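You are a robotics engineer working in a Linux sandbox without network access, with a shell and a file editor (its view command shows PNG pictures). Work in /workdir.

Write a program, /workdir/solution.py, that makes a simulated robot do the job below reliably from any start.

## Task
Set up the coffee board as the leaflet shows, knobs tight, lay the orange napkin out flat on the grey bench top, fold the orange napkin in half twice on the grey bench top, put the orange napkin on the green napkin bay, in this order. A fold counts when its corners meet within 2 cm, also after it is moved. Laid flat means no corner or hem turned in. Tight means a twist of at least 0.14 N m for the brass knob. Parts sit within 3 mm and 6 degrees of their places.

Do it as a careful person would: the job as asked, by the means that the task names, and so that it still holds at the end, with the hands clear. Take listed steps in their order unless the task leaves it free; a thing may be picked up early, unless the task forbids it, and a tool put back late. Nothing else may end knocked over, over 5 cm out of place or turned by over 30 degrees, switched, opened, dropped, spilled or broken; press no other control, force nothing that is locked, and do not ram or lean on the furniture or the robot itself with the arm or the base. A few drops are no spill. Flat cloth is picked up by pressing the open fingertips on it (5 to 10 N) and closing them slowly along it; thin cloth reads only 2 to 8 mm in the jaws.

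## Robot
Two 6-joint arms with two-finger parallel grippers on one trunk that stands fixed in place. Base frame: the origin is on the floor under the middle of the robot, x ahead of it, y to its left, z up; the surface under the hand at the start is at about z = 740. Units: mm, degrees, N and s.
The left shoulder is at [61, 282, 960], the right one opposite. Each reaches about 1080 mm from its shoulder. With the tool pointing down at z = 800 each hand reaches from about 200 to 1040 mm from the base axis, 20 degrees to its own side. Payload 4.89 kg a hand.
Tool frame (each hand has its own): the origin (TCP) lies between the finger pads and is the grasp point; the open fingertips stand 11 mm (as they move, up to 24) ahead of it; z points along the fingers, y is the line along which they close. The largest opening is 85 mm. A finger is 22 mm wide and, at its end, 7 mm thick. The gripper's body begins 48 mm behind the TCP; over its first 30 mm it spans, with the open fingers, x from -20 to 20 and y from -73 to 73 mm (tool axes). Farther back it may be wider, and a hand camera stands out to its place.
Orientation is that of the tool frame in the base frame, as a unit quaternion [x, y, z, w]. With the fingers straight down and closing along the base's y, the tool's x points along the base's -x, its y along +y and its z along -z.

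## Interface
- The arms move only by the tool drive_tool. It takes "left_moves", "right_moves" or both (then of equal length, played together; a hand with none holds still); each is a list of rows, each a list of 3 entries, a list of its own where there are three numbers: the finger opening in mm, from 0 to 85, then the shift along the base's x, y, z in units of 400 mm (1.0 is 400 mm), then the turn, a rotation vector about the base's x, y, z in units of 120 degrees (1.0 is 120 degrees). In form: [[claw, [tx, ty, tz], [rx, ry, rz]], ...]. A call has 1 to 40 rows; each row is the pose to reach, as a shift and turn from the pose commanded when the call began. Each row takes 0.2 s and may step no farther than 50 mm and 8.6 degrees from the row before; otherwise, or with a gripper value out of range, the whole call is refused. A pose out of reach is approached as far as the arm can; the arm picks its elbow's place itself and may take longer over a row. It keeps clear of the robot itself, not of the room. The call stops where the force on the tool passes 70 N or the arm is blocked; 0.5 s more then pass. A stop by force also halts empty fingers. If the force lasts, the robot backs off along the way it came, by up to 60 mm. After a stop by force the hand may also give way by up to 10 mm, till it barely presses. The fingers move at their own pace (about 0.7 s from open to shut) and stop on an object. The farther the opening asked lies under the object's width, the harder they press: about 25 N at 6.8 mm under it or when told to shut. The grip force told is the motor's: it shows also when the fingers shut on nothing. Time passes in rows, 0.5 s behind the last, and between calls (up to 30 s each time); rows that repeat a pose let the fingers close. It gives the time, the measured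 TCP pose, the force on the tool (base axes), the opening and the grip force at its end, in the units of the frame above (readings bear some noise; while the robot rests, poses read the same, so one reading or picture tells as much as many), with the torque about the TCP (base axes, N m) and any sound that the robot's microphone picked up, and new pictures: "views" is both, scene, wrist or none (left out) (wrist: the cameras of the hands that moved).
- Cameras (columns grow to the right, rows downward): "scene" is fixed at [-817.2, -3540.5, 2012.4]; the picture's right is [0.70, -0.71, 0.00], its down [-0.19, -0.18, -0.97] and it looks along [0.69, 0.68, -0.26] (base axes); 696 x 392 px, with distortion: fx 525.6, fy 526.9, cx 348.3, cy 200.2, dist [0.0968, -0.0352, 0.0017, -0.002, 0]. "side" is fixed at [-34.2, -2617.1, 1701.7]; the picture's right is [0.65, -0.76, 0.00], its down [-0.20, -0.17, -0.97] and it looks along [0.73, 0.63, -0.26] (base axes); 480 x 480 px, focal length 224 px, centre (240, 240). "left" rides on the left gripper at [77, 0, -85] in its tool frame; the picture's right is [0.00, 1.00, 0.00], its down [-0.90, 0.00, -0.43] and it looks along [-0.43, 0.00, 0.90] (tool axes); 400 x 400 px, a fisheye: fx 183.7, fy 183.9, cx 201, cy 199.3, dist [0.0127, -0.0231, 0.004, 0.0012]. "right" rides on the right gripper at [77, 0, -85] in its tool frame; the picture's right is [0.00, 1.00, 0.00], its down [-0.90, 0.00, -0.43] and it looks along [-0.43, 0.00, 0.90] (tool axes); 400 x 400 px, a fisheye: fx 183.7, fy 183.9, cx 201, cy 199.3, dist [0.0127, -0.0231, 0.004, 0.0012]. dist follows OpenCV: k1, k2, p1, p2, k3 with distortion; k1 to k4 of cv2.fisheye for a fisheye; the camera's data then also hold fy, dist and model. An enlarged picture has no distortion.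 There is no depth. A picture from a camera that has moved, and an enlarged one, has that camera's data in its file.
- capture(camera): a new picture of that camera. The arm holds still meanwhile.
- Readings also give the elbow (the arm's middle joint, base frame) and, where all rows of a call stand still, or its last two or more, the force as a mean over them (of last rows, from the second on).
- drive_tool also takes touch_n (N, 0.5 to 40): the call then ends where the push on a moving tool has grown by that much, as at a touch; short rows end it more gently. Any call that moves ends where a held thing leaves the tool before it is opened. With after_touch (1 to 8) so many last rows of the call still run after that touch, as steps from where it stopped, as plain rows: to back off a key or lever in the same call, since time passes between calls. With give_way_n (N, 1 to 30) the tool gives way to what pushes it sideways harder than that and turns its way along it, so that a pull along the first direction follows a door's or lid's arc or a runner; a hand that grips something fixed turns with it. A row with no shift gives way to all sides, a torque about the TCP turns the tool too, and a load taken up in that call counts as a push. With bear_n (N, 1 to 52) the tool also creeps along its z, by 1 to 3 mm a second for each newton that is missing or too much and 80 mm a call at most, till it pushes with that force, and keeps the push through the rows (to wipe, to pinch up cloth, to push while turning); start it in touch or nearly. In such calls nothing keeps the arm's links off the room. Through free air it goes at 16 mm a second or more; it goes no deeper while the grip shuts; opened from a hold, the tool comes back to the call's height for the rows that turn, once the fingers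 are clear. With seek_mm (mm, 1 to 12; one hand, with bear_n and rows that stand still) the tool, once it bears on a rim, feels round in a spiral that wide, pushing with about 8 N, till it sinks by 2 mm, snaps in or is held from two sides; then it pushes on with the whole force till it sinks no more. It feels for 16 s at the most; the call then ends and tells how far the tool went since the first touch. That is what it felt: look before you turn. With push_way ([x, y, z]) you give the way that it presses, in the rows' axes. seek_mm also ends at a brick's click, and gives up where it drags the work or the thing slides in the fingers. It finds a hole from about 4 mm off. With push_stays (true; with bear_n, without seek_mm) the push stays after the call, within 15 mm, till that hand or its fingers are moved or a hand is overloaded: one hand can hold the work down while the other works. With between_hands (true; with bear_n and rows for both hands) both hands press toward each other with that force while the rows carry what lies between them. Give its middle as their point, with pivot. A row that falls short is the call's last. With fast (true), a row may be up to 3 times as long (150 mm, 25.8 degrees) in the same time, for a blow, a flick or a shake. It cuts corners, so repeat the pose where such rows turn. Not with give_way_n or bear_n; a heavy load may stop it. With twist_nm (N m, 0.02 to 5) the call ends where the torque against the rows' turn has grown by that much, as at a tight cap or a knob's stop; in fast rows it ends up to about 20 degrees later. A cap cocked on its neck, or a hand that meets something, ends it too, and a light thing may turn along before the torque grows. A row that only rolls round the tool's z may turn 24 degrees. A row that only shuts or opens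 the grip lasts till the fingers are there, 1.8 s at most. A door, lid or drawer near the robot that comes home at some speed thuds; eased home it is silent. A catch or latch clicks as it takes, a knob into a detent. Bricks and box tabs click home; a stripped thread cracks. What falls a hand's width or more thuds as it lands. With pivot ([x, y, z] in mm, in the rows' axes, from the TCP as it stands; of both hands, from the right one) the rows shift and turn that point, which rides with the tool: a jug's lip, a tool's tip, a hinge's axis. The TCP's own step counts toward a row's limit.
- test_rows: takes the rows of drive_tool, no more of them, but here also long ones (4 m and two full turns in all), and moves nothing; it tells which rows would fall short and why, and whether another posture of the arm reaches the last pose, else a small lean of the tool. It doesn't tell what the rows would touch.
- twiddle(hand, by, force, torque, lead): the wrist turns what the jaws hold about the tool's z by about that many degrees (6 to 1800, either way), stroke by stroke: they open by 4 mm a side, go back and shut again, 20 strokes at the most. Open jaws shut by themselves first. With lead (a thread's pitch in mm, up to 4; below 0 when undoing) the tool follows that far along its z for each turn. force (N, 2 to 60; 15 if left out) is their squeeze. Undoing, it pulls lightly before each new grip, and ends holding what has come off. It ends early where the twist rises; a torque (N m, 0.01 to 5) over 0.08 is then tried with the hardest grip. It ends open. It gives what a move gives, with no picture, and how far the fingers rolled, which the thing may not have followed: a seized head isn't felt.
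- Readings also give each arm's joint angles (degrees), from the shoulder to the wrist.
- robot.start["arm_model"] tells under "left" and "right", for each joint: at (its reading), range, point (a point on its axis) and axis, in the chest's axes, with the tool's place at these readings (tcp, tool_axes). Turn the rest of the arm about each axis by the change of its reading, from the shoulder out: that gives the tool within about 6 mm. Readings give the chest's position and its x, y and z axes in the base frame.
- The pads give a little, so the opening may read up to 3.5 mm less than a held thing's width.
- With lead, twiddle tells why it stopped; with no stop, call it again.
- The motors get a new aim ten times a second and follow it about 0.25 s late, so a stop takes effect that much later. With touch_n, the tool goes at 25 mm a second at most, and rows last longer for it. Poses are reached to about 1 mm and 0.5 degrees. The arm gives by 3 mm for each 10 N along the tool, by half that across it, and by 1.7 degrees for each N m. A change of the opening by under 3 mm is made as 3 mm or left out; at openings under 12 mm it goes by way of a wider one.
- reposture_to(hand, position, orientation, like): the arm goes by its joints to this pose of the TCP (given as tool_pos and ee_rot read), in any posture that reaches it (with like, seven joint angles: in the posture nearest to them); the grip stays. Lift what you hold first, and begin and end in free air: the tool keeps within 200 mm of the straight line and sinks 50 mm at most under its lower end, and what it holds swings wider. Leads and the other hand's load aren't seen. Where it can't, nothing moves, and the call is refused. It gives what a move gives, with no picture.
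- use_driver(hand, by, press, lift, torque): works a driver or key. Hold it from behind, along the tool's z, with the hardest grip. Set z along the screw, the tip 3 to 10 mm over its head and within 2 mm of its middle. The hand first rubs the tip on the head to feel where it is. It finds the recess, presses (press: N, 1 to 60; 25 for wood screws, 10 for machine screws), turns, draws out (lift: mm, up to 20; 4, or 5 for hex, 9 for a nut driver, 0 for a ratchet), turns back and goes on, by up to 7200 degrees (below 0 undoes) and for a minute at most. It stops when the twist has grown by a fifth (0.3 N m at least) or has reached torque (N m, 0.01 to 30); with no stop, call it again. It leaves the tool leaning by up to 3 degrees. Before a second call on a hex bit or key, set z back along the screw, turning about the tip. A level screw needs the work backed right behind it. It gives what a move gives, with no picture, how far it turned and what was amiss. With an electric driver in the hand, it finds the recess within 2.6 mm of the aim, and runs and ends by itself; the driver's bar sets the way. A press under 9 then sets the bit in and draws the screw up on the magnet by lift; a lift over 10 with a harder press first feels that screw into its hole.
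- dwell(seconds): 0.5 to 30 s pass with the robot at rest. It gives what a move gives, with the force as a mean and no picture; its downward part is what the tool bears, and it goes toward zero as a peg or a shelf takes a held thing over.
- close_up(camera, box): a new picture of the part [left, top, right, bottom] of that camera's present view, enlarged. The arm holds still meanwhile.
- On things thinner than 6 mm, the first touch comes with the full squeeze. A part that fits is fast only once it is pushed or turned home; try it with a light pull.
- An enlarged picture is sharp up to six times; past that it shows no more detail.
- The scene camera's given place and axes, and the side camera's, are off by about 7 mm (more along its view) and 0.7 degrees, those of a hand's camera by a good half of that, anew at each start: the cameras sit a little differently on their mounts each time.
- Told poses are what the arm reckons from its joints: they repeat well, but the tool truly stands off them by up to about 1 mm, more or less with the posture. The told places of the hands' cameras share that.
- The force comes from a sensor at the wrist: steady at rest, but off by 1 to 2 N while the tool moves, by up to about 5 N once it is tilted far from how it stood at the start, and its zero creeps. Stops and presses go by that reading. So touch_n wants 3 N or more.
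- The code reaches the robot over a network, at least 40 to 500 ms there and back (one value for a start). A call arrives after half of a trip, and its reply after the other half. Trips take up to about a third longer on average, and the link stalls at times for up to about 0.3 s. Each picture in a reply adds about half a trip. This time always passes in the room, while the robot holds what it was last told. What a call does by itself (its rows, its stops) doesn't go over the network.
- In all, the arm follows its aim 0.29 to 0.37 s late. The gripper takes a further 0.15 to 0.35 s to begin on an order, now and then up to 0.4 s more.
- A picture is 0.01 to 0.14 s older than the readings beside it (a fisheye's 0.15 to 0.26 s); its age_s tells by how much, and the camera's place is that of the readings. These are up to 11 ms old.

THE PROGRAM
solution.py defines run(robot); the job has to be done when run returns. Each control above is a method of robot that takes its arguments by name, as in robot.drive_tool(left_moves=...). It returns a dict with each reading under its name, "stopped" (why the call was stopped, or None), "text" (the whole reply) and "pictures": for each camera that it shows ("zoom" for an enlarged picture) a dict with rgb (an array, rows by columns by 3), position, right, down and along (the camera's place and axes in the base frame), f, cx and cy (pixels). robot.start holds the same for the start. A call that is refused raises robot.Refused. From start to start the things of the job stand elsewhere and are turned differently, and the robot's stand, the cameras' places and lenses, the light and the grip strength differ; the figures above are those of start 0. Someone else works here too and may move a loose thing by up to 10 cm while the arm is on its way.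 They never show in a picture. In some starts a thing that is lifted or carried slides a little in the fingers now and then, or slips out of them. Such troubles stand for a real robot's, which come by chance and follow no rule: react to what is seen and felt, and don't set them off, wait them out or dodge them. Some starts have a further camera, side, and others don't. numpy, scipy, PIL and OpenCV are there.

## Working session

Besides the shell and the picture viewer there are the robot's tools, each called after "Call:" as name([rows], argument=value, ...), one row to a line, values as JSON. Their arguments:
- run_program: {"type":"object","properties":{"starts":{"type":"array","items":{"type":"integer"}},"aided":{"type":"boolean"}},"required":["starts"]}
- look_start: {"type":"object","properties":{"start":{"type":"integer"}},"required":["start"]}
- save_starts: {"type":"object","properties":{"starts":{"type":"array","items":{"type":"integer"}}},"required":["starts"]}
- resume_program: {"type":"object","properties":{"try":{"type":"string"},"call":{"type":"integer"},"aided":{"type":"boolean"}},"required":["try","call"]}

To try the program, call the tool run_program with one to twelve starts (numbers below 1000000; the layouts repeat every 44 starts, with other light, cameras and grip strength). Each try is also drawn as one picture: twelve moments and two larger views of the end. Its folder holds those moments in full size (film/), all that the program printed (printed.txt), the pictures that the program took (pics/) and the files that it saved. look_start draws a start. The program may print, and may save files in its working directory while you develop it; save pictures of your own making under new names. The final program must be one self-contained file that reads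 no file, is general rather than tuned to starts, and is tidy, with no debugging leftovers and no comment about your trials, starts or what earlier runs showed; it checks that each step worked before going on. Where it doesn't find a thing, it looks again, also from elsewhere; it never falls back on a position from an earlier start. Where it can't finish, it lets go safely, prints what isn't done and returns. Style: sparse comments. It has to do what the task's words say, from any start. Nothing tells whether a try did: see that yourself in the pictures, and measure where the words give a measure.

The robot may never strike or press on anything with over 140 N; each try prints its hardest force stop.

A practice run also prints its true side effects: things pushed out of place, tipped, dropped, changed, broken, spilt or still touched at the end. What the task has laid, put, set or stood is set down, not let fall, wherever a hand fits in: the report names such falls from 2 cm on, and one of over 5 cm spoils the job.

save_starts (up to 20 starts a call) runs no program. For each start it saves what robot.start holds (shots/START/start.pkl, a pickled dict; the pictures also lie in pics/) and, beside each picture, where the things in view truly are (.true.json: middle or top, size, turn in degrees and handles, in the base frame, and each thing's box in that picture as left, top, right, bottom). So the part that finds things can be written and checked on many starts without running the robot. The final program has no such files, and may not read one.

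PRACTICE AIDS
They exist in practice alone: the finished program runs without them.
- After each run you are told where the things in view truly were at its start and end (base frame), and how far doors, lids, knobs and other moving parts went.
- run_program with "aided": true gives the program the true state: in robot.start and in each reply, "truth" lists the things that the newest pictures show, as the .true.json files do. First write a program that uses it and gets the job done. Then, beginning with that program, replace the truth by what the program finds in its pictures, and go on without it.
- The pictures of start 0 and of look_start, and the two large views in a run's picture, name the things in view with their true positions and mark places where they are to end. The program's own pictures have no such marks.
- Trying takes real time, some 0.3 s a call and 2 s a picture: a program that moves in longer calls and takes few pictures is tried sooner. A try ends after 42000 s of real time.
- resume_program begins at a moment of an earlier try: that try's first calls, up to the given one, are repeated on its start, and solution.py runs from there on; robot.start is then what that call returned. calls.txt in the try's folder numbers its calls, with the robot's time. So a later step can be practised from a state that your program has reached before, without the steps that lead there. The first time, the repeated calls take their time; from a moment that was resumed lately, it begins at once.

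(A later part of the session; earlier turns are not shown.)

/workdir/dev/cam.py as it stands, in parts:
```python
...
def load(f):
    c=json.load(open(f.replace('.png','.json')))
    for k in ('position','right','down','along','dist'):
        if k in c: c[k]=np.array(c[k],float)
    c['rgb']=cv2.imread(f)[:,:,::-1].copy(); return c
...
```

Call:
run_program(starts=[187,188,189,190,191,192,193,194,195,196,197,198])

```text
start 187: the program ran to its end; ended at 1821 s after 759 calls; force stops 0; side effects: none; picture: runs/100_start187/film.png
truly, at the start (base frame, mm): coffee board middle [710.0, 403.0, 753.0], turned -92.0 degrees; stand bridge middle [789.0, -297.0, 745.0], turned -67.0 degrees; coffee dripper middle [494.0, 313.0, 771.0], turned 4.0 degrees; stand post middle [875.0, -75.0, 811.0], turned -75.0 degrees; stand post middle [889.0, -129.0, 811.0], turned -75.0 degrees; mesh filter middle [532.0, 417.0, 762.0], turned -110.0 degrees; enamel mug middle [517.0, 558.0, 770.0], turned 144.0 degrees; sugar pot middle [578.0, 654.0, 760.0], turned 146.0 degrees; milk pot middle [482.0, 159.0, 767.0], turned -42.0 degrees; small water glass middle [560.0, 229.0, 771.0], turned -94.0 degrees; sugar pot lid middle [557.0, 745.0, 752.0], turned 114.0 degrees; brass knob middle [766.0, 54.0, 748.0], turned 0.0 degrees; brass knob middle [632.0, -79.0, 748.0], turned -6.0 degrees; orange napkin middle [561.0, -20.0, 757.0], its own corners [[672.0, 48.0, 741.0], [658.0, -9.0, 741.0], [432.0, -57.0, 741.0], [542.0, -39.0, 767.0]], 27% lying open; grey bench top top [780.0, 200.0, 740.0], turned -90.0 degrees; green napkin bay top [714.0, 500.0, 748.0], turned -92.0 degrees
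truly, at the end (base frame, mm): coffee board middle [709.0, 401.0, 753.0], turned -92.0 degrees; stand bridge middle [754.0, 307.0, 863.0], turned 89.0 degrees; coffee dripper middle [753.0, 306.0, 887.0], turned 76.0 degrees; stand post middle [756.0, 364.0, 813.0], turned -3.0 degrees; stand post middle [751.0, 249.0, 813.0], turned -94.0 degrees; mesh filter middle [754.0, 306.0, 898.0], turned -52.0 degrees; enamel mug middle [743.0, 308.0, 778.0], turned -92.0 degrees; sugar pot middle [649.0, 372.0, 768.0], turned 145.0 degrees; milk pot middle [647.0, 307.0, 775.0], turned -14.0 degrees; small water glass middle [644.0, 245.0, 779.0], turned -35.0 degrees; sugar pot lid middle [649.0, 372.0, 793.0], turned -115.0 degrees; brass knob middle [756.0, 364.0, 876.0], turned -31.0 degrees; brass knob middle [751.0, 249.0, 876.0], turned 46.0 degrees; orange napkin middle [713.0, 500.0, 751.0], its own corners [[647.0, 560.0, 749.0], [652.0, 565.0, 750.0], [655.0, 568.0, 754.0], [655.0, 563.0, 756.0]], 26% lying open; grey bench top top [780.0, 200.0, 740.0], turned -90.0 degrees; green napkin bay top [713.0, 499.0, 748.0], turned -92.0 degrees

start 188: the program ran to its end; ended at 1702 s after 658 calls; force stops 0; side effects: none; picture: runs/100_start188/film.png
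truly, at the start (base frame, mm): coffee board middle [772.0, 204.0, 753.0], turned -91.0 degrees; stand bridge middle [820.0, -140.0, 745.0], turned -94.0 degrees; coffee dripper middle [534.0, 46.0, 771.0], turned -97.0 degrees; stand post middle [756.0, -257.0, 811.0], turned -94.0 degrees; stand post middle [752.0, -313.0, 811.0], turned -94.0 degrees; mesh filter middle [584.0, 253.0, 762.0], turned 43.0 degrees; enamel mug middle [665.0, 514.0, 770.0], turned -66.0 degrees; sugar pot middle [593.0, 391.0, 760.0], turned 53.0 degrees; milk pot middle [622.0, 27.0, 767.0], turned -154.0 degrees; small water glass middle [556.0, -110.0, 771.0], turned -96.0 degrees; sugar pot lid middle [523.0, 486.0, 752.0], turned 157.0 degrees; brass knob middle [863.0, -424.0, 748.0], turned -99.0 degrees; brass knob middle [712.0, -396.0, 748.0], turned 100.0 degrees; orange napkin middle [657.0, -128.0, 756.0], its own corners [[752.0, -43.0, 741.0], [737.0, -99.0, 740.0], [572.0, -187.0, 741.0], [577.0, -107.0, 773.0]], 30% lying open; grey bench top top [830.0, 0.0, 740.0], turned -90.0 degrees; green napkin bay top [774.0, 302.0, 748.0], turned -91.0 degrees
truly, at the end (base frame, mm): coffee board middle [772.0, 205.0, 753.0], turned -91.0 degrees; stand bridge middle [818.0, 111.0, 863.0], turned -91.0 degrees; coffee dripper middle [818.0, 111.0, 887.0], turned -98.0 degrees; stand post middle [819.0, 169.0, 813.0], turned -3.0 degrees; stand post middle [817.0, 54.0, 813.0], turned -94.0 degrees; mesh filter middle [818.0, 111.0, 898.0], turned 103.0 degrees; enamel mug middle [807.0, 112.0, 778.0], turned -91.0 degrees; sugar pot middle [713.0, 175.0, 768.0], turned 6.0 degrees; milk pot middle [712.0, 110.0, 775.0], turned -80.0 degrees; small water glass middle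 [711.0, 48.0, 779.0], turned -6.0 degrees; sugar pot lid middle [713.0, 175.0, 793.0], turned 81.0 degrees; brass knob middle [819.0, 169.0, 876.0], turned -70.0 degrees; brass knob middle [817.0, 54.0, 876.0], turned 33.0 degrees; orange napkin middle [776.0, 299.0, 751.0], its own corners [[716.0, 366.0, 753.0], [717.0, 368.0, 749.0], [714.0, 363.0, 749.0], [710.0, 362.0, 749.0]], 26% lying open; grey bench top top [830.0, 0.0, 740.0], turned -90.0 degrees; green napkin bay top [774.0, 303.0, 748.0], turned -91.0 degrees

start 189: the program ran to its end; ended at 2091 s after 758 calls; force stops 0; side effects: none; picture: runs/100_start189/film.png
truly, at the start (base frame, mm): coffee board middle [723.0, 221.0, 753.0], turned -91.0 degrees; stand bridge middle [682.0, -344.0, 745.0], turned 160.0 degrees; coffee dripper middle [522.0, 182.0, 771.0], turned 121.0 degrees; stand post middle [743.0, -102.0, 811.0], turned -77.0 degrees; stand post middle [756.0, -157.0, 811.0], turned -77.0 degrees; mesh filter middle [493.0, 298.0, 762.0], turned 100.0 degrees; enamel mug middle [647.0, 526.0, 770.0], turned -3.0 degrees; sugar pot middle [501.0, 568.0, 760.0], turned 156.0 degrees; milk pot middle [488.0, -26.0, 767.0], turned -93.0 degrees; small water glass middle [474.0, 84.0, 771.0], turned -152.0 degrees; sugar pot lid middle [553.0, 435.0, 752.0], turned 155.0 degrees; brass knob middle [938.0, -157.0, 748.0], turned -53.0 degrees; brass knob middle [884.0, -297.0, 748.0], turned -86.0 degrees; orange napkin middle [600.0, -206.0, 755.0], its own corners [[675.0, -85.0, 741.0], [683.0, -169.0, 742.0], [504.0, -299.0, 744.0], [578.0, -211.0, 748.0]], 30% lying open; grey bench top top [780.0, 50.0, 740.0], turned -90.0 degrees; green napkin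 bay top [725.0, 319.0, 748.0], turned -91.0 degrees
truly, at the end (base frame, mm): coffee board middle [723.0, 221.0, 753.0], turned -91.0 degrees; stand bridge middle [771.0, 128.0, 863.0], turned 89.0 degrees; coffee dripper middle [771.0, 129.0, 887.0], turned 60.0 degrees; stand post middle [771.0, 186.0, 813.0], turned -2.0 degrees; stand post middle [769.0, 71.0, 813.0], turned -93.0 degrees; mesh filter middle [770.0, 128.0, 898.0], turned 145.0 degrees; enamel mug middle [760.0, 129.0, 778.0], turned -91.0 degrees; sugar pot middle [665.0, 190.0, 768.0], turned 113.0 degrees; milk pot middle [664.0, 125.0, 775.0], turned -49.0 degrees; small water glass middle [663.0, 64.0, 779.0], turned -93.0 degrees; sugar pot lid middle [665.0, 190.0, 793.0], turned 79.0 degrees; brass knob middle [771.0, 186.0, 876.0], turned -157.0 degrees; brass knob middle [769.0, 71.0, 876.0], turned -96.0 degrees; orange napkin middle [726.0, 316.0, 751.0], its own corners [[667.0, 383.0, 749.0], [672.0, 387.0, 749.0], [664.0, 383.0, 749.0], [673.0, 383.0, 756.0]], 27% lying open; grey bench top top [780.0, 50.0, 740.0], turned -90.0 degrees; green napkin bay top [725.0, 319.0, 748.0], turned -91.0 degrees

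start 190: the program ran to its end; ended at 944 s after 344 calls; force stops 0; side effects: none; picture: runs/100_start190/film.png
truly, at the start (base frame, mm): coffee board middle [711.0, 327.0, 753.0], turned -88.0 degrees; stand bridge middle [773.0, -14.0, 745.0], turned -78.0 degrees; coffee dripper middle [510.0, 279.0, 771.0], turned -92.0 degrees; stand post middle [871.0, -95.0, 811.0], turned -71.0 degrees; stand post middle [890.0, -148.0, 811.0], turned -71.0 degrees; mesh filter middle [525.0, 382.0, 762.0], turned -90.0 degrees; enamel mug middle [459.0, 515.0, 770.0], turned -49.0 degrees; sugar pot middle [548.0, 466.0, 760.0], turned -83.0 degrees; milk pot middle [464.0, 109.0, 767.0], turned -75.0 degrees; small water glass middle [535.0, 92.0, 771.0], turned -33.0 degrees; sugar pot lid middle [694.0, 578.0, 752.0], turned -44.0 degrees; brass knob middle [732.0, -181.0, 748.0], turned -176.0 degrees; brass knob middle [918.0, -212.0, 748.0], turned -46.0 degrees; orange napkin middle [599.0, -18.0, 761.0], its own corners [[682.0, 63.0, 747.0], [681.0, 26.0, 741.0], [481.0, -59.0, 744.0], [604.0, -19.0, 785.0]], 25% lying open; grey bench top top [780.0, 150.0, 740.0], turned -90.0 degrees; green napkin bay top [708.0, 425.0, 748.0], turned -88.0 degrees
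truly, at the end (base frame, mm): coffee board middle [710.0, 326.0, 753.0], turned -88.0 degrees; stand bridge middle [761.0, 235.0, 863.0], turned -89.0 degrees; coffee dripper middle [510.0, 279.0, 771.0], turned -92.0 degrees; stand post middle [759.0, 292.0, 813.0], turned 0.0 degrees; stand post middle [763.0, 177.0, 813.0], turned -88.0 degrees; mesh filter middle [525.0, 382.0, 762.0], turned -90.0 degrees; enamel mug middle [750.0, 234.0, 778.0], turned -89.0 degrees; sugar pot middle [548.0, 466.0, 760.0], turned -83.0 degrees; milk pot middle [464.0, 109.0, 767.0], turned -75.0 degrees; small water glass middle [535.0, 92.0, 771.0], turned -33.0 degrees; sugar pot lid middle [694.0, 578.0, 752.0], turned -44.0 degrees; brass knob middle [680.0, -201.0, 748.0], turned 175.0 degrees; brass knob middle [759.0, 292.0, 876.0], turned -132.0 degrees; orange napkin middle [599.0, -18.0, 761.0], its own corners [[682.0, 63.0, 747.0], [681.0, 26.0, 741.0], [481.0, -59.0, 744.0], [604.0, -19.0, 785.0]], 25% lying open; grey bench top top [780.0, 150.0, 740.0], turned -90.0 degrees; green napkin bay top [707.0, 424.0, 748.0], turned -88.0 degrees
Not done: setting up the coffee board, laying the napkin flat, folding it twice and putting it on its bay (the knob could not be put in its place).

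start 191: the program ran to its end; ended at 1356 s after 518 calls; force stops 0; side effects: none; picture: runs/100_start191/film.png
truly, at the start (base frame, mm): coffee board middle [766.0, 414.0, 753.0], turned -90.0 degrees; stand bridge middle [789.0, 120.0, 745.0], turned -77.0 degrees; coffee dripper middle [567.0, 402.0, 771.0], turned -37.0 degrees; stand post middle [869.0, -22.0, 811.0], turned -101.0 degrees; stand post middle [858.0, -77.0, 811.0], turned -101.0 degrees; mesh filter middle [704.0, 812.0, 762.0], turned -7.0 degrees; enamel mug middle [554.0, 517.0, 770.0], turned 115.0 degrees; sugar pot middle [595.0, 643.0, 760.0], turned -115.0 degrees; milk pot middle [563.0, 210.0, 767.0], turned -90.0 degrees; small water glass middle [528.0, 145.0, 771.0], turned 153.0 degrees; sugar pot lid middle [610.0, 806.0, 752.0], turned -33.0 degrees; brass knob middle [791.0, -84.0, 748.0], turned -161.0 degrees; brass knob middle [969.0, -79.0, 748.0], turned 8.0 degrees; orange napkin middle [617.0, 22.0, 755.0], its own corners [[697.0, 132.0, 741.0], [711.0, 57.0, 745.0], [524.0, -33.0, 741.0], [579.0, 49.0, 766.0]], 28% lying open; grey bench top top [830.0, 250.0, 740.0], turned -90.0 degrees; green napkin bay top [765.0, 512.0, 748.0], turned -90.0 degrees
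truly, at the end (base frame, mm): coffee board middle [766.0, 413.0, 753.0], turned -90.0 degrees; stand bridge middle [815.0, 321.0, 863.0], turned -89.0 degrees; coffee dripper middle [815.0, 321.0, 887.0], turned -37.0 degrees; stand post middle [814.0, 378.0, 813.0], turned -2.0 degrees; stand post middle [815.0, 263.0, 813.0], turned -92.0 degrees; mesh filter middle [815.0, 320.0, 898.0], turned 53.0 degrees; enamel mug middle [803.0, 320.0, 778.0], turned -89.0 degrees; sugar pot middle [708.0, 381.0, 768.0], turned -159.0 degrees; milk pot middle [708.0, 316.0, 775.0], turned -104.0 degrees; small water glass middle [709.0, 255.0, 779.0], turned -116.0 degrees; sugar pot lid middle [708.0, 381.0, 793.0], turned -107.0 degrees; brass knob middle [814.0, 378.0, 876.0], turned -172.0 degrees; brass knob middle [815.0, 263.0, 876.0], turned -13.0 degrees; orange napkin middle [764.0, 510.0, 751.0], its own corners [[700.0, 574.0, 749.0], [703.0, 577.0, 751.0], [705.0, 575.0, 752.0], [705.0, 572.0, 763.0]], 26% lying open; grey bench top top [830.0, 250.0, 740.0], turned -90.0 degrees; green napkin bay top [765.0, 511.0, 748.0], turned -90.0 degrees

start 192: the program ran to its end; ended at 1554 s after 620 calls; force stops 0; side effects: none; picture: runs/100_start192/film.png
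truly, at the start (base frame, mm): coffee board middle [718.0, 345.0, 753.0], turned -91.0 degrees; stand bridge middle [771.0, 47.0, 745.0], turned -80.0 degrees; coffee dripper middle [551.0, 266.0, 771.0], turned -167.0 degrees; stand post middle [792.0, -110.0, 811.0], turned -103.0 degrees; stand post middle [779.0, -164.0, 811.0], turned -103.0 degrees; mesh filter middle [520.0, 375.0, 762.0], turned -90.0 degrees; enamel mug middle [491.0, 459.0, 770.0], turned 87.0 degrees; sugar pot middle [537.0, 563.0, 760.0], turned -169.0 degrees; milk pot middle [478.0, 161.0, 767.0], turned -76.0 degrees; small water glass middle [566.0, 159.0, 771.0], turned 138.0 degrees; sugar pot lid middle [525.0, 634.0, 752.0], turned 2.0 degrees; brass knob middle [599.0, -212.0, 748.0], turned 13.0 degrees; brass knob middle [756.0, -386.0, 748.0], turned -131.0 degrees; orange napkin middle [553.0, -49.0, 755.0], its own corners [[596.0, 81.0, 741.0], [623.0, 33.0, 741.0], [481.0, -154.0, 748.0], [534.0, -31.0, 760.0]], 30% lying open; grey bench top top [780.0, 150.0, 740.0], turned -90.0 degrees; green napkin bay top [720.0, 443.0, 748.0], turned -91.0 degrees
truly, at the end (base frame, mm): coffee board middle [719.0, 343.0, 753.0], turned -91.0 degrees; stand bridge middle [765.0, 249.0, 863.0], turned 89.0 degrees; coffee dripper middle [765.0, 250.0, 887.0], turned -124.0 degrees; stand post middle [766.0, 307.0, 813.0], turned 177.0 degrees; stand post middle [763.0, 192.0, 813.0], turned -94.0 degrees; mesh filter middle [765.0, 249.0, 898.0], turned -46.0 degrees; enamel mug middle [753.0, 251.0, 778.0], turned -92.0 degrees; sugar pot middle [660.0, 313.0, 768.0], turned -141.0 degrees; milk pot middle [658.0, 249.0, 775.0], turned -123.0 degrees; small water glass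 middle [657.0, 187.0, 779.0], turned -120.0 degrees; sugar pot lid middle [660.0, 313.0, 793.0], turned -75.0 degrees; brass knob middle [766.0, 307.0, 876.0], turned 28.0 degrees; brass knob middle [763.0, 192.0, 876.0], turned -169.0 degrees; orange napkin middle [721.0, 440.0, 751.0], its own corners [[664.0, 505.0, 755.0], [655.0, 501.0, 751.0], [660.0, 504.0, 753.0], [663.0, 507.0, 755.0]], 27% lying open; grey bench top top [780.0, 150.0, 740.0], turned -90.0 degrees; green napkin bay top [721.0, 441.0, 748.0], turned -91.0 degrees

start 193: the program ran to its end; ended at 2642 s after 1113 calls; force stops 0; side effects: none; picture: runs/100_start193/film.png
truly, at the start (base frame, mm): coffee board middle [698.0, 369.0, 753.0], turned -87.0 degrees; stand bridge middle [764.0, 25.0, 745.0], turned -109.0 degrees; coffee dripper middle [492.0, 318.0, 771.0], turned -140.0 degrees; stand post middle [637.0, -83.0, 811.0], turned -80.0 degrees; stand post middle [648.0, -138.0, 811.0], turned -80.0 degrees; mesh filter middle [507.0, 435.0, 762.0], turned -76.0 degrees; enamel mug middle [501.0, 547.0, 770.0], turned -77.0 degrees; sugar pot middle [555.0, 675.0, 760.0], turned 82.0 degrees; milk pot middle [489.0, 212.0, 767.0], turned -125.0 degrees; small water glass middle [511.0, 125.0, 771.0], turned 4.0 degrees; sugar pot lid middle [479.0, 637.0, 752.0], turned -26.0 degrees; brass knob middle [729.0, -133.0, 748.0], turned -125.0 degrees; brass knob middle [904.0, 23.0, 748.0], turned -21.0 degrees; orange napkin middle [564.0, -4.0, 758.0], its own corners [[666.0, 82.0, 750.0], [651.0, 15.0, 743.0], [462.0, -53.0, 742.0], [553.0, 35.0, 752.0]], 27% lying open; grey bench top top [780.0, 200.0, 740.0], turned -90.0 degrees; green napkin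 bay top [693.0, 467.0, 748.0], turned -87.0 degrees
truly, at the end (base frame, mm): coffee board middle [698.0, 370.0, 753.0], turned -87.0 degrees; stand bridge middle [752.0, 280.0, 863.0], turned 93.0 degrees; coffee dripper middle [751.0, 280.0, 887.0], turned 179.0 degrees; stand post middle [748.0, 337.0, 813.0], turned 1.0 degrees; stand post middle [754.0, 223.0, 813.0], turned -89.0 degrees; mesh filter middle [751.0, 280.0, 898.0], turned -132.0 degrees; enamel mug middle [741.0, 280.0, 778.0], turned -87.0 degrees; sugar pot middle [642.0, 334.0, 768.0], turned 24.0 degrees; milk pot middle [645.0, 271.0, 775.0], turned -31.0 degrees; small water glass middle [648.0, 208.0, 779.0], turned 112.0 degrees; sugar pot lid middle [641.0, 334.0, 793.0], turned -100.0 degrees; brass knob middle [748.0, 337.0, 876.0], turned -136.0 degrees; brass knob middle [754.0, 223.0, 876.0], turned -43.0 degrees; orange napkin middle [686.0, 468.0, 753.0], its own corners [[627.0, 530.0, 760.0], [626.0, 527.0, 749.0], [630.0, 526.0, 757.0], [624.0, 530.0, 756.0]], 25% lying open; grey bench top top [780.0, 200.0, 740.0], turned -90.0 degrees; green napkin bay top [693.0, 468.0, 748.0], turned -87.0 degrees

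start 194: the program ran to its end; ended at 1934 s after 743 calls; force stops 0; side effects: none; picture: runs/100_start194/film.png
truly, at the start (base frame, mm): coffee board middle [702.0, 273.0, 753.0], turned -92.0 degrees; stand bridge middle [778.0, -58.0, 745.0], turned -74.0 degrees; coffee dripper middle [480.0, 211.0, 771.0], turned -81.0 degrees; stand post middle [887.0, -138.0, 811.0], turned -94.0 degrees; stand post middle [883.0, -194.0, 811.0], turned -94.0 degrees; mesh filter middle [490.0, 313.0, 762.0], turned 177.0 degrees; enamel mug middle [538.0, 416.0, 770.0], turned 157.0 degrees; sugar pot middle [591.0, 572.0, 760.0], turned 47.0 degrees; milk pot middle [492.0, 9.0, 767.0], turned -77.0 degrees; small water glass middle [534.0, 91.0, 771.0], turned 38.0 degrees; sugar pot lid middle [496.0, 545.0, 752.0], turned -80.0 degrees; brass knob middle [699.0, -274.0, 748.0], turned -135.0 degrees; brass knob middle [726.0, -416.0, 748.0], turned -128.0 degrees; orange napkin middle [615.0, -65.0, 756.0], its own corners [[711.0, 20.0, 741.0], [697.0, -45.0, 747.0], [512.0, -111.0, 741.0], [579.0, -63.0, 764.0]], 28% lying open; grey bench top top [780.0, 100.0, 740.0], turned -90.0 degrees; green napkin bay top [705.0, 371.0, 748.0], turned -92.0 degrees
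truly, at the end (base frame, mm): coffee board middle [702.0, 272.0, 753.0], turned -92.0 degrees; stand bridge middle [747.0, 178.0, 863.0], turned 89.0 degrees; coffee dripper middle [747.0, 178.0, 887.0], turned -142.0 degrees; stand post middle [749.0, 236.0, 813.0], turned 178.0 degrees; stand post middle [745.0, 121.0, 813.0], turned -94.0 degrees; mesh filter middle [748.0, 178.0, 898.0], turned -140.0 degrees; enamel mug middle [736.0, 178.0, 778.0], turned -92.0 degrees; sugar pot middle [643.0, 243.0, 768.0], turned -2.0 degrees; milk pot middle [641.0, 178.0, 775.0], turned -94.0 degrees; small water glass middle [638.0, 116.0, 779.0], turned 96.0 degrees; sugar pot lid middle [643.0, 243.0, 793.0], turned -157.0 degrees; brass knob middle [745.0, 121.0, 876.0], turned -171.0 degrees; brass knob middle [749.0, 236.0, 876.0], turned -130.0 degrees; orange napkin middle [700.0, 371.0, 751.0], its own corners [[637.0, 435.0, 749.0], [641.0, 437.0, 749.0], [644.0, 440.0, 752.0], [648.0, 437.0, 761.0]], 26% lying open; grey bench top top [780.0, 100.0, 740.0], turned -90.0 degrees; green napkin bay top [705.0, 370.0, 748.0], turned -92.0 degrees

start 195: the program ran to its end; ended at 1559 s after 645 calls; force stops 0; side effects: none; picture: runs/100_start195/film.png
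truly, at the start (base frame, mm): coffee board middle [693.0, 238.0, 753.0], turned -89.0 degrees; stand bridge middle [783.0, -132.0, 745.0], turned -90.0 degrees; coffee dripper middle [512.0, 146.0, 771.0], turned -13.0 degrees; stand post middle [900.0, -172.0, 811.0], turned -79.0 degrees; stand post middle [910.0, -227.0, 811.0], turned -79.0 degrees; mesh filter middle [518.0, 275.0, 762.0], turned -69.0 degrees; enamel mug middle [618.0, 486.0, 770.0], turned -93.0 degrees; sugar pot middle [484.0, 596.0, 760.0], turned -166.0 degrees; milk pot middle [577.0, -10.0, 767.0], turned -172.0 degrees; small water glass middle [482.0, -81.0, 771.0], turned 4.0 degrees; sugar pot lid middle [492.0, 377.0, 752.0], turned -64.0 degrees; brass knob middle [790.0, -397.0, 748.0], turned 159.0 degrees; brass knob middle [737.0, -352.0, 748.0], turned 141.0 degrees; orange napkin middle [607.0, -170.0, 755.0], its own corners [[696.0, -72.0, 743.0], [691.0, -127.0, 741.0], [513.0, -254.0, 741.0], [579.0, -130.0, 766.0]], 27% lying open; grey bench top top [780.0, 50.0, 740.0], turned -90.0 degrees; green napkin bay top [691.0, 336.0, 748.0], turned -89.0 degrees
truly, at the end (base frame, mm): coffee board middle [693.0, 238.0, 753.0], turned -89.0 degrees; stand bridge middle [743.0, 147.0, 863.0], turned 92.0 degrees; coffee dripper middle [743.0, 147.0, 887.0], turned -13.0 degrees; stand post middle [744.0, 90.0, 813.0], turned -91.0 degrees; stand post middle [741.0, 204.0, 813.0], turned -1.0 degrees; mesh filter middle [743.0, 146.0, 898.0], turned -83.0 degrees; enamel mug middle [732.0, 147.0, 778.0], turned -87.0 degrees; sugar pot middle [634.0, 204.0, 768.0], turned 149.0 degrees; milk pot middle [637.0, 142.0, 775.0], turned -171.0 degrees; small water glass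 middle [637.0, 79.0, 779.0], turned 96.0 degrees; sugar pot lid middle [634.0, 204.0, 793.0], turned -144.0 degrees; brass knob middle [744.0, 90.0, 876.0], turned 159.0 degrees; brass knob middle [741.0, 204.0, 876.0], turned 121.0 degrees; orange napkin middle [689.0, 331.0, 751.0], its own corners [[635.0, 398.0, 752.0], [629.0, 399.0, 749.0], [636.0, 397.0, 750.0], [636.0, 401.0, 751.0]], 26% lying open; grey bench top top [780.0, 50.0, 740.0], turned -90.0 degrees; green napkin bay top [691.0, 336.0, 748.0], turned -89.0 degrees

start 196: the program ran to its end; ended at 2068 s after 776 calls; force stops 0; side effects: none; picture: runs/100_start196/film.png
truly, at the start (base frame, mm): coffee board middle [749.0, 391.0, 753.0], turned -90.0 degrees; stand bridge middle [680.0, -189.0, 745.0], turned -160.0 degrees; coffee dripper middle [811.0, 129.0, 771.0], turned -158.0 degrees; stand post middle [847.0, -27.0, 811.0], turned -96.0 degrees; stand post middle [841.0, -83.0, 811.0], turned -96.0 degrees; mesh filter middle [566.0, 350.0, 762.0], turned -5.0 degrees; enamel mug middle [588.0, 703.0, 770.0], turned 175.0 degrees; sugar pot middle [586.0, 556.0, 760.0], turned -42.0 degrees; milk pot middle [546.0, 193.0, 767.0], turned -66.0 degrees; small water glass middle [520.0, 106.0, 771.0], turned 75.0 degrees; sugar pot lid middle [711.0, 676.0, 752.0], turned -81.0 degrees; brass knob middle [916.0, -54.0, 748.0], turned 138.0 degrees; brass knob middle [737.0, -95.0, 748.0], turned -62.0 degrees; orange napkin middle [650.0, 26.0, 756.0], its own corners [[739.0, 126.0, 742.0], [740.0, 66.0, 742.0], [562.0, -29.0, 741.0], [629.0, 58.0, 759.0]], 31% lying open; grey bench top top [830.0, 200.0, 740.0], turned -90.0 degrees; green napkin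 bay top [749.0, 489.0, 748.0], turned -90.0 degrees
truly, at the end (base frame, mm): coffee board middle [749.0, 390.0, 753.0], turned -90.0 degrees; stand bridge middle [798.0, 297.0, 863.0], turned -90.0 degrees; coffee dripper middle [797.0, 297.0, 887.0], turned 141.0 degrees; stand post middle [797.0, 355.0, 813.0], turned 178.0 degrees; stand post middle [798.0, 240.0, 813.0], turned -92.0 degrees; mesh filter middle [797.0, 298.0, 898.0], turned 70.0 degrees; enamel mug middle [787.0, 298.0, 778.0], turned -90.0 degrees; sugar pot middle [691.0, 359.0, 768.0], turned -87.0 degrees; milk pot middle [692.0, 294.0, 775.0], turned -65.0 degrees; small water glass middle [693.0, 234.0, 781.0], turned 165.0 degrees; sugar pot lid middle [711.0, 676.0, 752.0], turned -81.0 degrees; brass knob middle [797.0, 355.0, 876.0], turned 154.0 degrees; brass knob middle [798.0, 240.0, 876.0], turned -98.0 degrees; orange napkin middle [650.0, 26.0, 756.0], its own corners [[739.0, 126.0, 742.0], [740.0, 66.0, 742.0], [562.0, -29.0, 741.0], [629.0, 58.0, 759.0]], 31% lying open; grey bench top top [830.0, 200.0, 740.0], turned -90.0 degrees; green napkin bay top [749.0, 488.0, 748.0], turned -90.0 degrees
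Not done: setting up the coffee board, laying the napkin flat, folding it twice and putting it on its bay (the glass could not be put in its place).

start 197: the program ran to its end; ended at 1282 s after 496 calls; force stops 0; side effects: none; picture: runs/100_start197/film.png
truly, at the start (base frame, mm): coffee board middle [696.0, 433.0, 753.0], turned -95.0 degrees; stand bridge middle [760.0, 121.0, 745.0], turned -80.0 degrees; coffee dripper middle [522.0, 335.0, 771.0], turned -90.0 degrees; stand post middle [857.0, -15.0, 811.0], turned -94.0 degrees; stand post middle [854.0, -71.0, 811.0], turned -94.0 degrees; mesh filter middle [520.0, 425.0, 762.0], turned -90.0 degrees; enamel mug middle [521.0, 520.0, 770.0], turned -87.0 degrees; sugar pot middle [606.0, 718.0, 760.0], turned -10.0 degrees; milk pot middle [452.0, 173.0, 767.0], turned -97.0 degrees; small water glass middle [633.0, 154.0, 771.0], turned 49.0 degrees; sugar pot lid middle [506.0, 620.0, 752.0], turned 19.0 degrees; brass knob middle [783.0, -235.0, 748.0], turned -157.0 degrees; brass knob middle [650.0, -146.0, 748.0], turned -46.0 degrees; orange napkin middle [613.0, -10.0, 757.0], its own corners [[696.0, 83.0, 743.0], [698.0, 35.0, 741.0], [524.0, -41.0, 741.0], [591.0, -25.0, 745.0]], 26% lying open; grey bench top top [780.0, 200.0, 740.0], turned -90.0 degrees; green napkin bay top [704.0, 530.0, 748.0], turned -95.0 degrees
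truly, at the end (base frame, mm): coffee board middle [696.0, 432.0, 753.0], turned -95.0 degrees; stand bridge middle [735.0, 335.0, 863.0], turned 85.0 degrees; coffee dripper middle [735.0, 335.0, 887.0], turned -20.0 degrees; stand post middle [740.0, 392.0, 813.0], turned 174.0 degrees; stand post middle [730.0, 278.0, 813.0], turned -98.0 degrees; mesh filter middle [735.0, 335.0, 898.0], turned -140.0 degrees; enamel mug middle [724.0, 336.0, 778.0], turned -95.0 degrees; sugar pot middle [635.0, 405.0, 768.0], turned -60.0 degrees; milk pot middle [628.0, 341.0, 775.0], turned -58.0 degrees; small water glass middle [623.0, 279.0, 779.0], turned 163.0 degrees; sugar pot lid middle [635.0, 405.0, 793.0], turned -60.0 degrees; brass knob middle [730.0, 278.0, 876.0], turned 165.0 degrees; brass knob middle [740.0, 392.0, 876.0], turned -14.0 degrees; orange napkin middle [695.0, 534.0, 752.0], its own corners [[629.0, 591.0, 750.0], [628.0, 590.0, 749.0], [628.0, 586.0, 749.0], [628.0, 590.0, 751.0]], 26% lying open; grey bench top top [780.0, 200.0, 740.0], turned -90.0 degrees; green napkin bay top [704.0, 529.0, 748.0], turned -95.0 degrees

start 198: the program ran to its end; ended at 1285 s after 525 calls; force stops 0; side effects: none; picture: runs/100_start198/film.png
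truly, at the start (base frame, mm): coffee board middle [723.0, 378.0, 753.0], turned -90.0 degrees; stand bridge middle [762.0, 43.0, 745.0], turned -81.0 degrees; coffee dripper middle [547.0, 310.0, 771.0], turned -30.0 degrees; stand post middle [832.0, -84.0, 811.0], turned -78.0 degrees; stand post middle [844.0, -139.0, 811.0], turned -78.0 degrees; mesh filter middle [517.0, 449.0, 762.0], turned -59.0 degrees; enamel mug middle [562.0, 569.0, 770.0], turned -81.0 degrees; sugar pot middle [638.0, 694.0, 760.0], turned 116.0 degrees; milk pot middle [480.0, 99.0, 767.0], turned -71.0 degrees; small water glass middle [560.0, 151.0, 771.0], turned -171.0 degrees; sugar pot lid middle [474.0, 597.0, 752.0], turned -77.0 degrees; brass knob middle [763.0, -190.0, 748.0], turned 135.0 degrees; brass knob middle [968.0, -264.0, 748.0], turned -151.0 degrees; orange napkin middle [594.0, -11.0, 754.0], its own corners [[664.0, 91.0, 741.0], [677.0, 42.0, 741.0], [514.0, -85.0, 741.0], [475.0, 2.0, 741.0]], 35% lying open; grey bench top top [780.0, 200.0, 740.0], turned -90.0 degrees; green napkin bay top [722.0, 476.0, 748.0], turned -90.0 degrees
truly, at the end (base frame, mm): coffee board middle [723.0, 378.0, 753.0], turned -90.0 degrees; stand bridge middle [771.0, 285.0, 863.0], turned -89.0 degrees; coffee dripper middle [771.0, 284.0, 887.0], turned -30.0 degrees; stand post middle [771.0, 343.0, 813.0], turned -2.0 degrees; stand post middle [771.0, 228.0, 813.0], turned -92.0 degrees; mesh filter middle [771.0, 284.0, 898.0], turned -89.0 degrees; enamel mug middle [760.0, 285.0, 778.0], turned -91.0 degrees; sugar pot middle [664.0, 345.0, 768.0], turned 71.0 degrees; milk pot middle [664.0, 282.0, 775.0], turned -56.0 degrees; small water glass middle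 [665.0, 219.0, 779.0], turned -80.0 degrees; sugar pot lid middle [664.0, 345.0, 793.0], turned -152.0 degrees; brass knob middle [771.0, 343.0, 876.0], turned 158.0 degrees; brass knob middle [771.0, 228.0, 876.0], turned -116.0 degrees; orange napkin middle [727.0, 473.0, 752.0], its own corners [[666.0, 538.0, 757.0], [669.0, 540.0, 753.0], [670.0, 541.0, 751.0], [667.0, 536.0, 758.0]], 26% lying open; grey bench top top [780.0, 200.0, 740.0], turned -90.0 degrees; green napkin bay top [722.0, 476.0, 748.0], turned -90.0 degrees
```

```bash
cd /workdir
cat > dev/tail.py <<'E'
import sys,glob,os,json,cv2,numpy as np
run,lo,hi=sys.argv[1],int(sys.argv[2]),int(sys.argv[3]); S=int(sys.argv[5]) if len(sys.argv)>5 else 180; cols=1800//S
fs=sorted((int(os.path.basename(f).split('_')[0]),f) for f in glob.glob(f'/workdir/runs/{run}/pics/*.png')); print(len(fs),fs[-1][0])
ims=[]
for k,f in [x for x in fs if lo<=x[0]<=hi]:
    im=cv2.resize(cv2.imread(f),(S,S),interpolation=cv2.INTER_AREA); p=np.round(json.load(open(f[:-4]+'.json'))['position']).astype(int)
    for c,t in(((255,255,255),3),((255,0,0),1)): cv2.putText(im,f'{k} {p[0]},{p[1]},{p[2]}',(2,13),0,.42,c,t)
    ims.append(im)
ims=ims[:cols*(1300//S)]; ims+=[ims[0]*0]*(-len(ims)%cols); cv2.imwrite(sys.argv[4],np.vstack([np.hstack(ims[i:i+cols]) for i in range(0,len(ims),cols)]))
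E
python3 dev/tail.py 100_start190 165 400 dev/m2.png; awk '{printf "%s:%s ", $1, substr($4,1,2)}' runs/100_start190/calls.txt | cut -c700-2600
```

```text
90 296
6:dr 117:dr 118:dr 119:dr 120:dr 121:dr 122:dr 123:dr 124:cl 125:cl 126:dr 127:cl 128:dr 129:dr 130:dr 131:dr 132:dr 133:cl 134:cl 135:dr 136:dr 137:dr 138:dr 139:dr 140:dr 141:dr 142:dr 143:cl 144:cl 145:dr 146:dr 147:cl 148:dr 149:dr 150:dr 151:dr 152:dr 153:cl 154:ca 155:dr 156:dr 157:dr 158:dr 159:dr 160:dr 161:dr 162:cl 163:dr 164:dr 165:dr 166:dr 167:dr 168:cl 169:cl 170:cl 171:dr 172:dr 173:dr 174:dr 175:dr 176:dr 177:tw 178:tw 179:tw 180:dr 181:dr 182:cl 183:cl 184:dr 185:cl 186:dr 187:dr 188:dr 189:dr 190:dr 191:dr 192:dr 193:dr 194:dr 195:ca 196:cl 197:dr 198:cl 199:dr 200:cl 201:dr 202:cl 203:dr 204:cl 205:dr 206:dr 207:dr 208:dr 209:dr 210:cl 211:ca 212:dr 213:dr 214:dr 215:dr 216:dr 217:dr 218:dr 219:cl 220:dr 221:dr 222:dr 223:dr 224:dr 225:dr 226:dr 227:dr 228:dr 229:ca 230:cl 231:cl 232:cl 233:cl 234:ca 235:cl 236:dr 237:cl 238:dr 239:cl 240:dr 241:dr 242:cl 243:dr 244:cl 245:dr 246:ca 247:cl 248:dr 249:cl 250:dr 251:cl 252:dr 253:dr 254:cl 255:dr 256:dr 257:dr 258:dr 259:dr 260:dr 261:dr 262:dr 263:dr 264:dr 265:dr 266:dr 267:dr 268:dr 269:dr 270:dr 271:dr 272:dr 273:dr 274:dr 275:dr 276:dr 277:dr 278:dr 279:dr 280:dr 281:dr 282:dr 283:dr 284:dr 285:dr 286:dr 287:dr 288:dr 289:dr 290:dr 291:dr 292:dr 293:dr 294:dr 295:dr 296:dr 297:dr 298:dr 299:dr 300:dr 301:dr 302:dr 303:dr 304:dr 305:dr 306:dr 307:dr 308:dr 309:dr 310:dr 311:dr 312:dr 313:dr 314:dr 315:dr 316:dr 317:dr 318:dr 319:dr 320:dr 321:dr 322:dr 323:dr 324:dr 325:dr 326:dr 327:dr 328:dr 329:dr 330:dr 331:dr 332:dr 333:dr 334:dr 335:dr 336:dr 337:dr 338:dr 339:dr 340:dr 341:dr 342:dr 343:dr 344:dr 
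```

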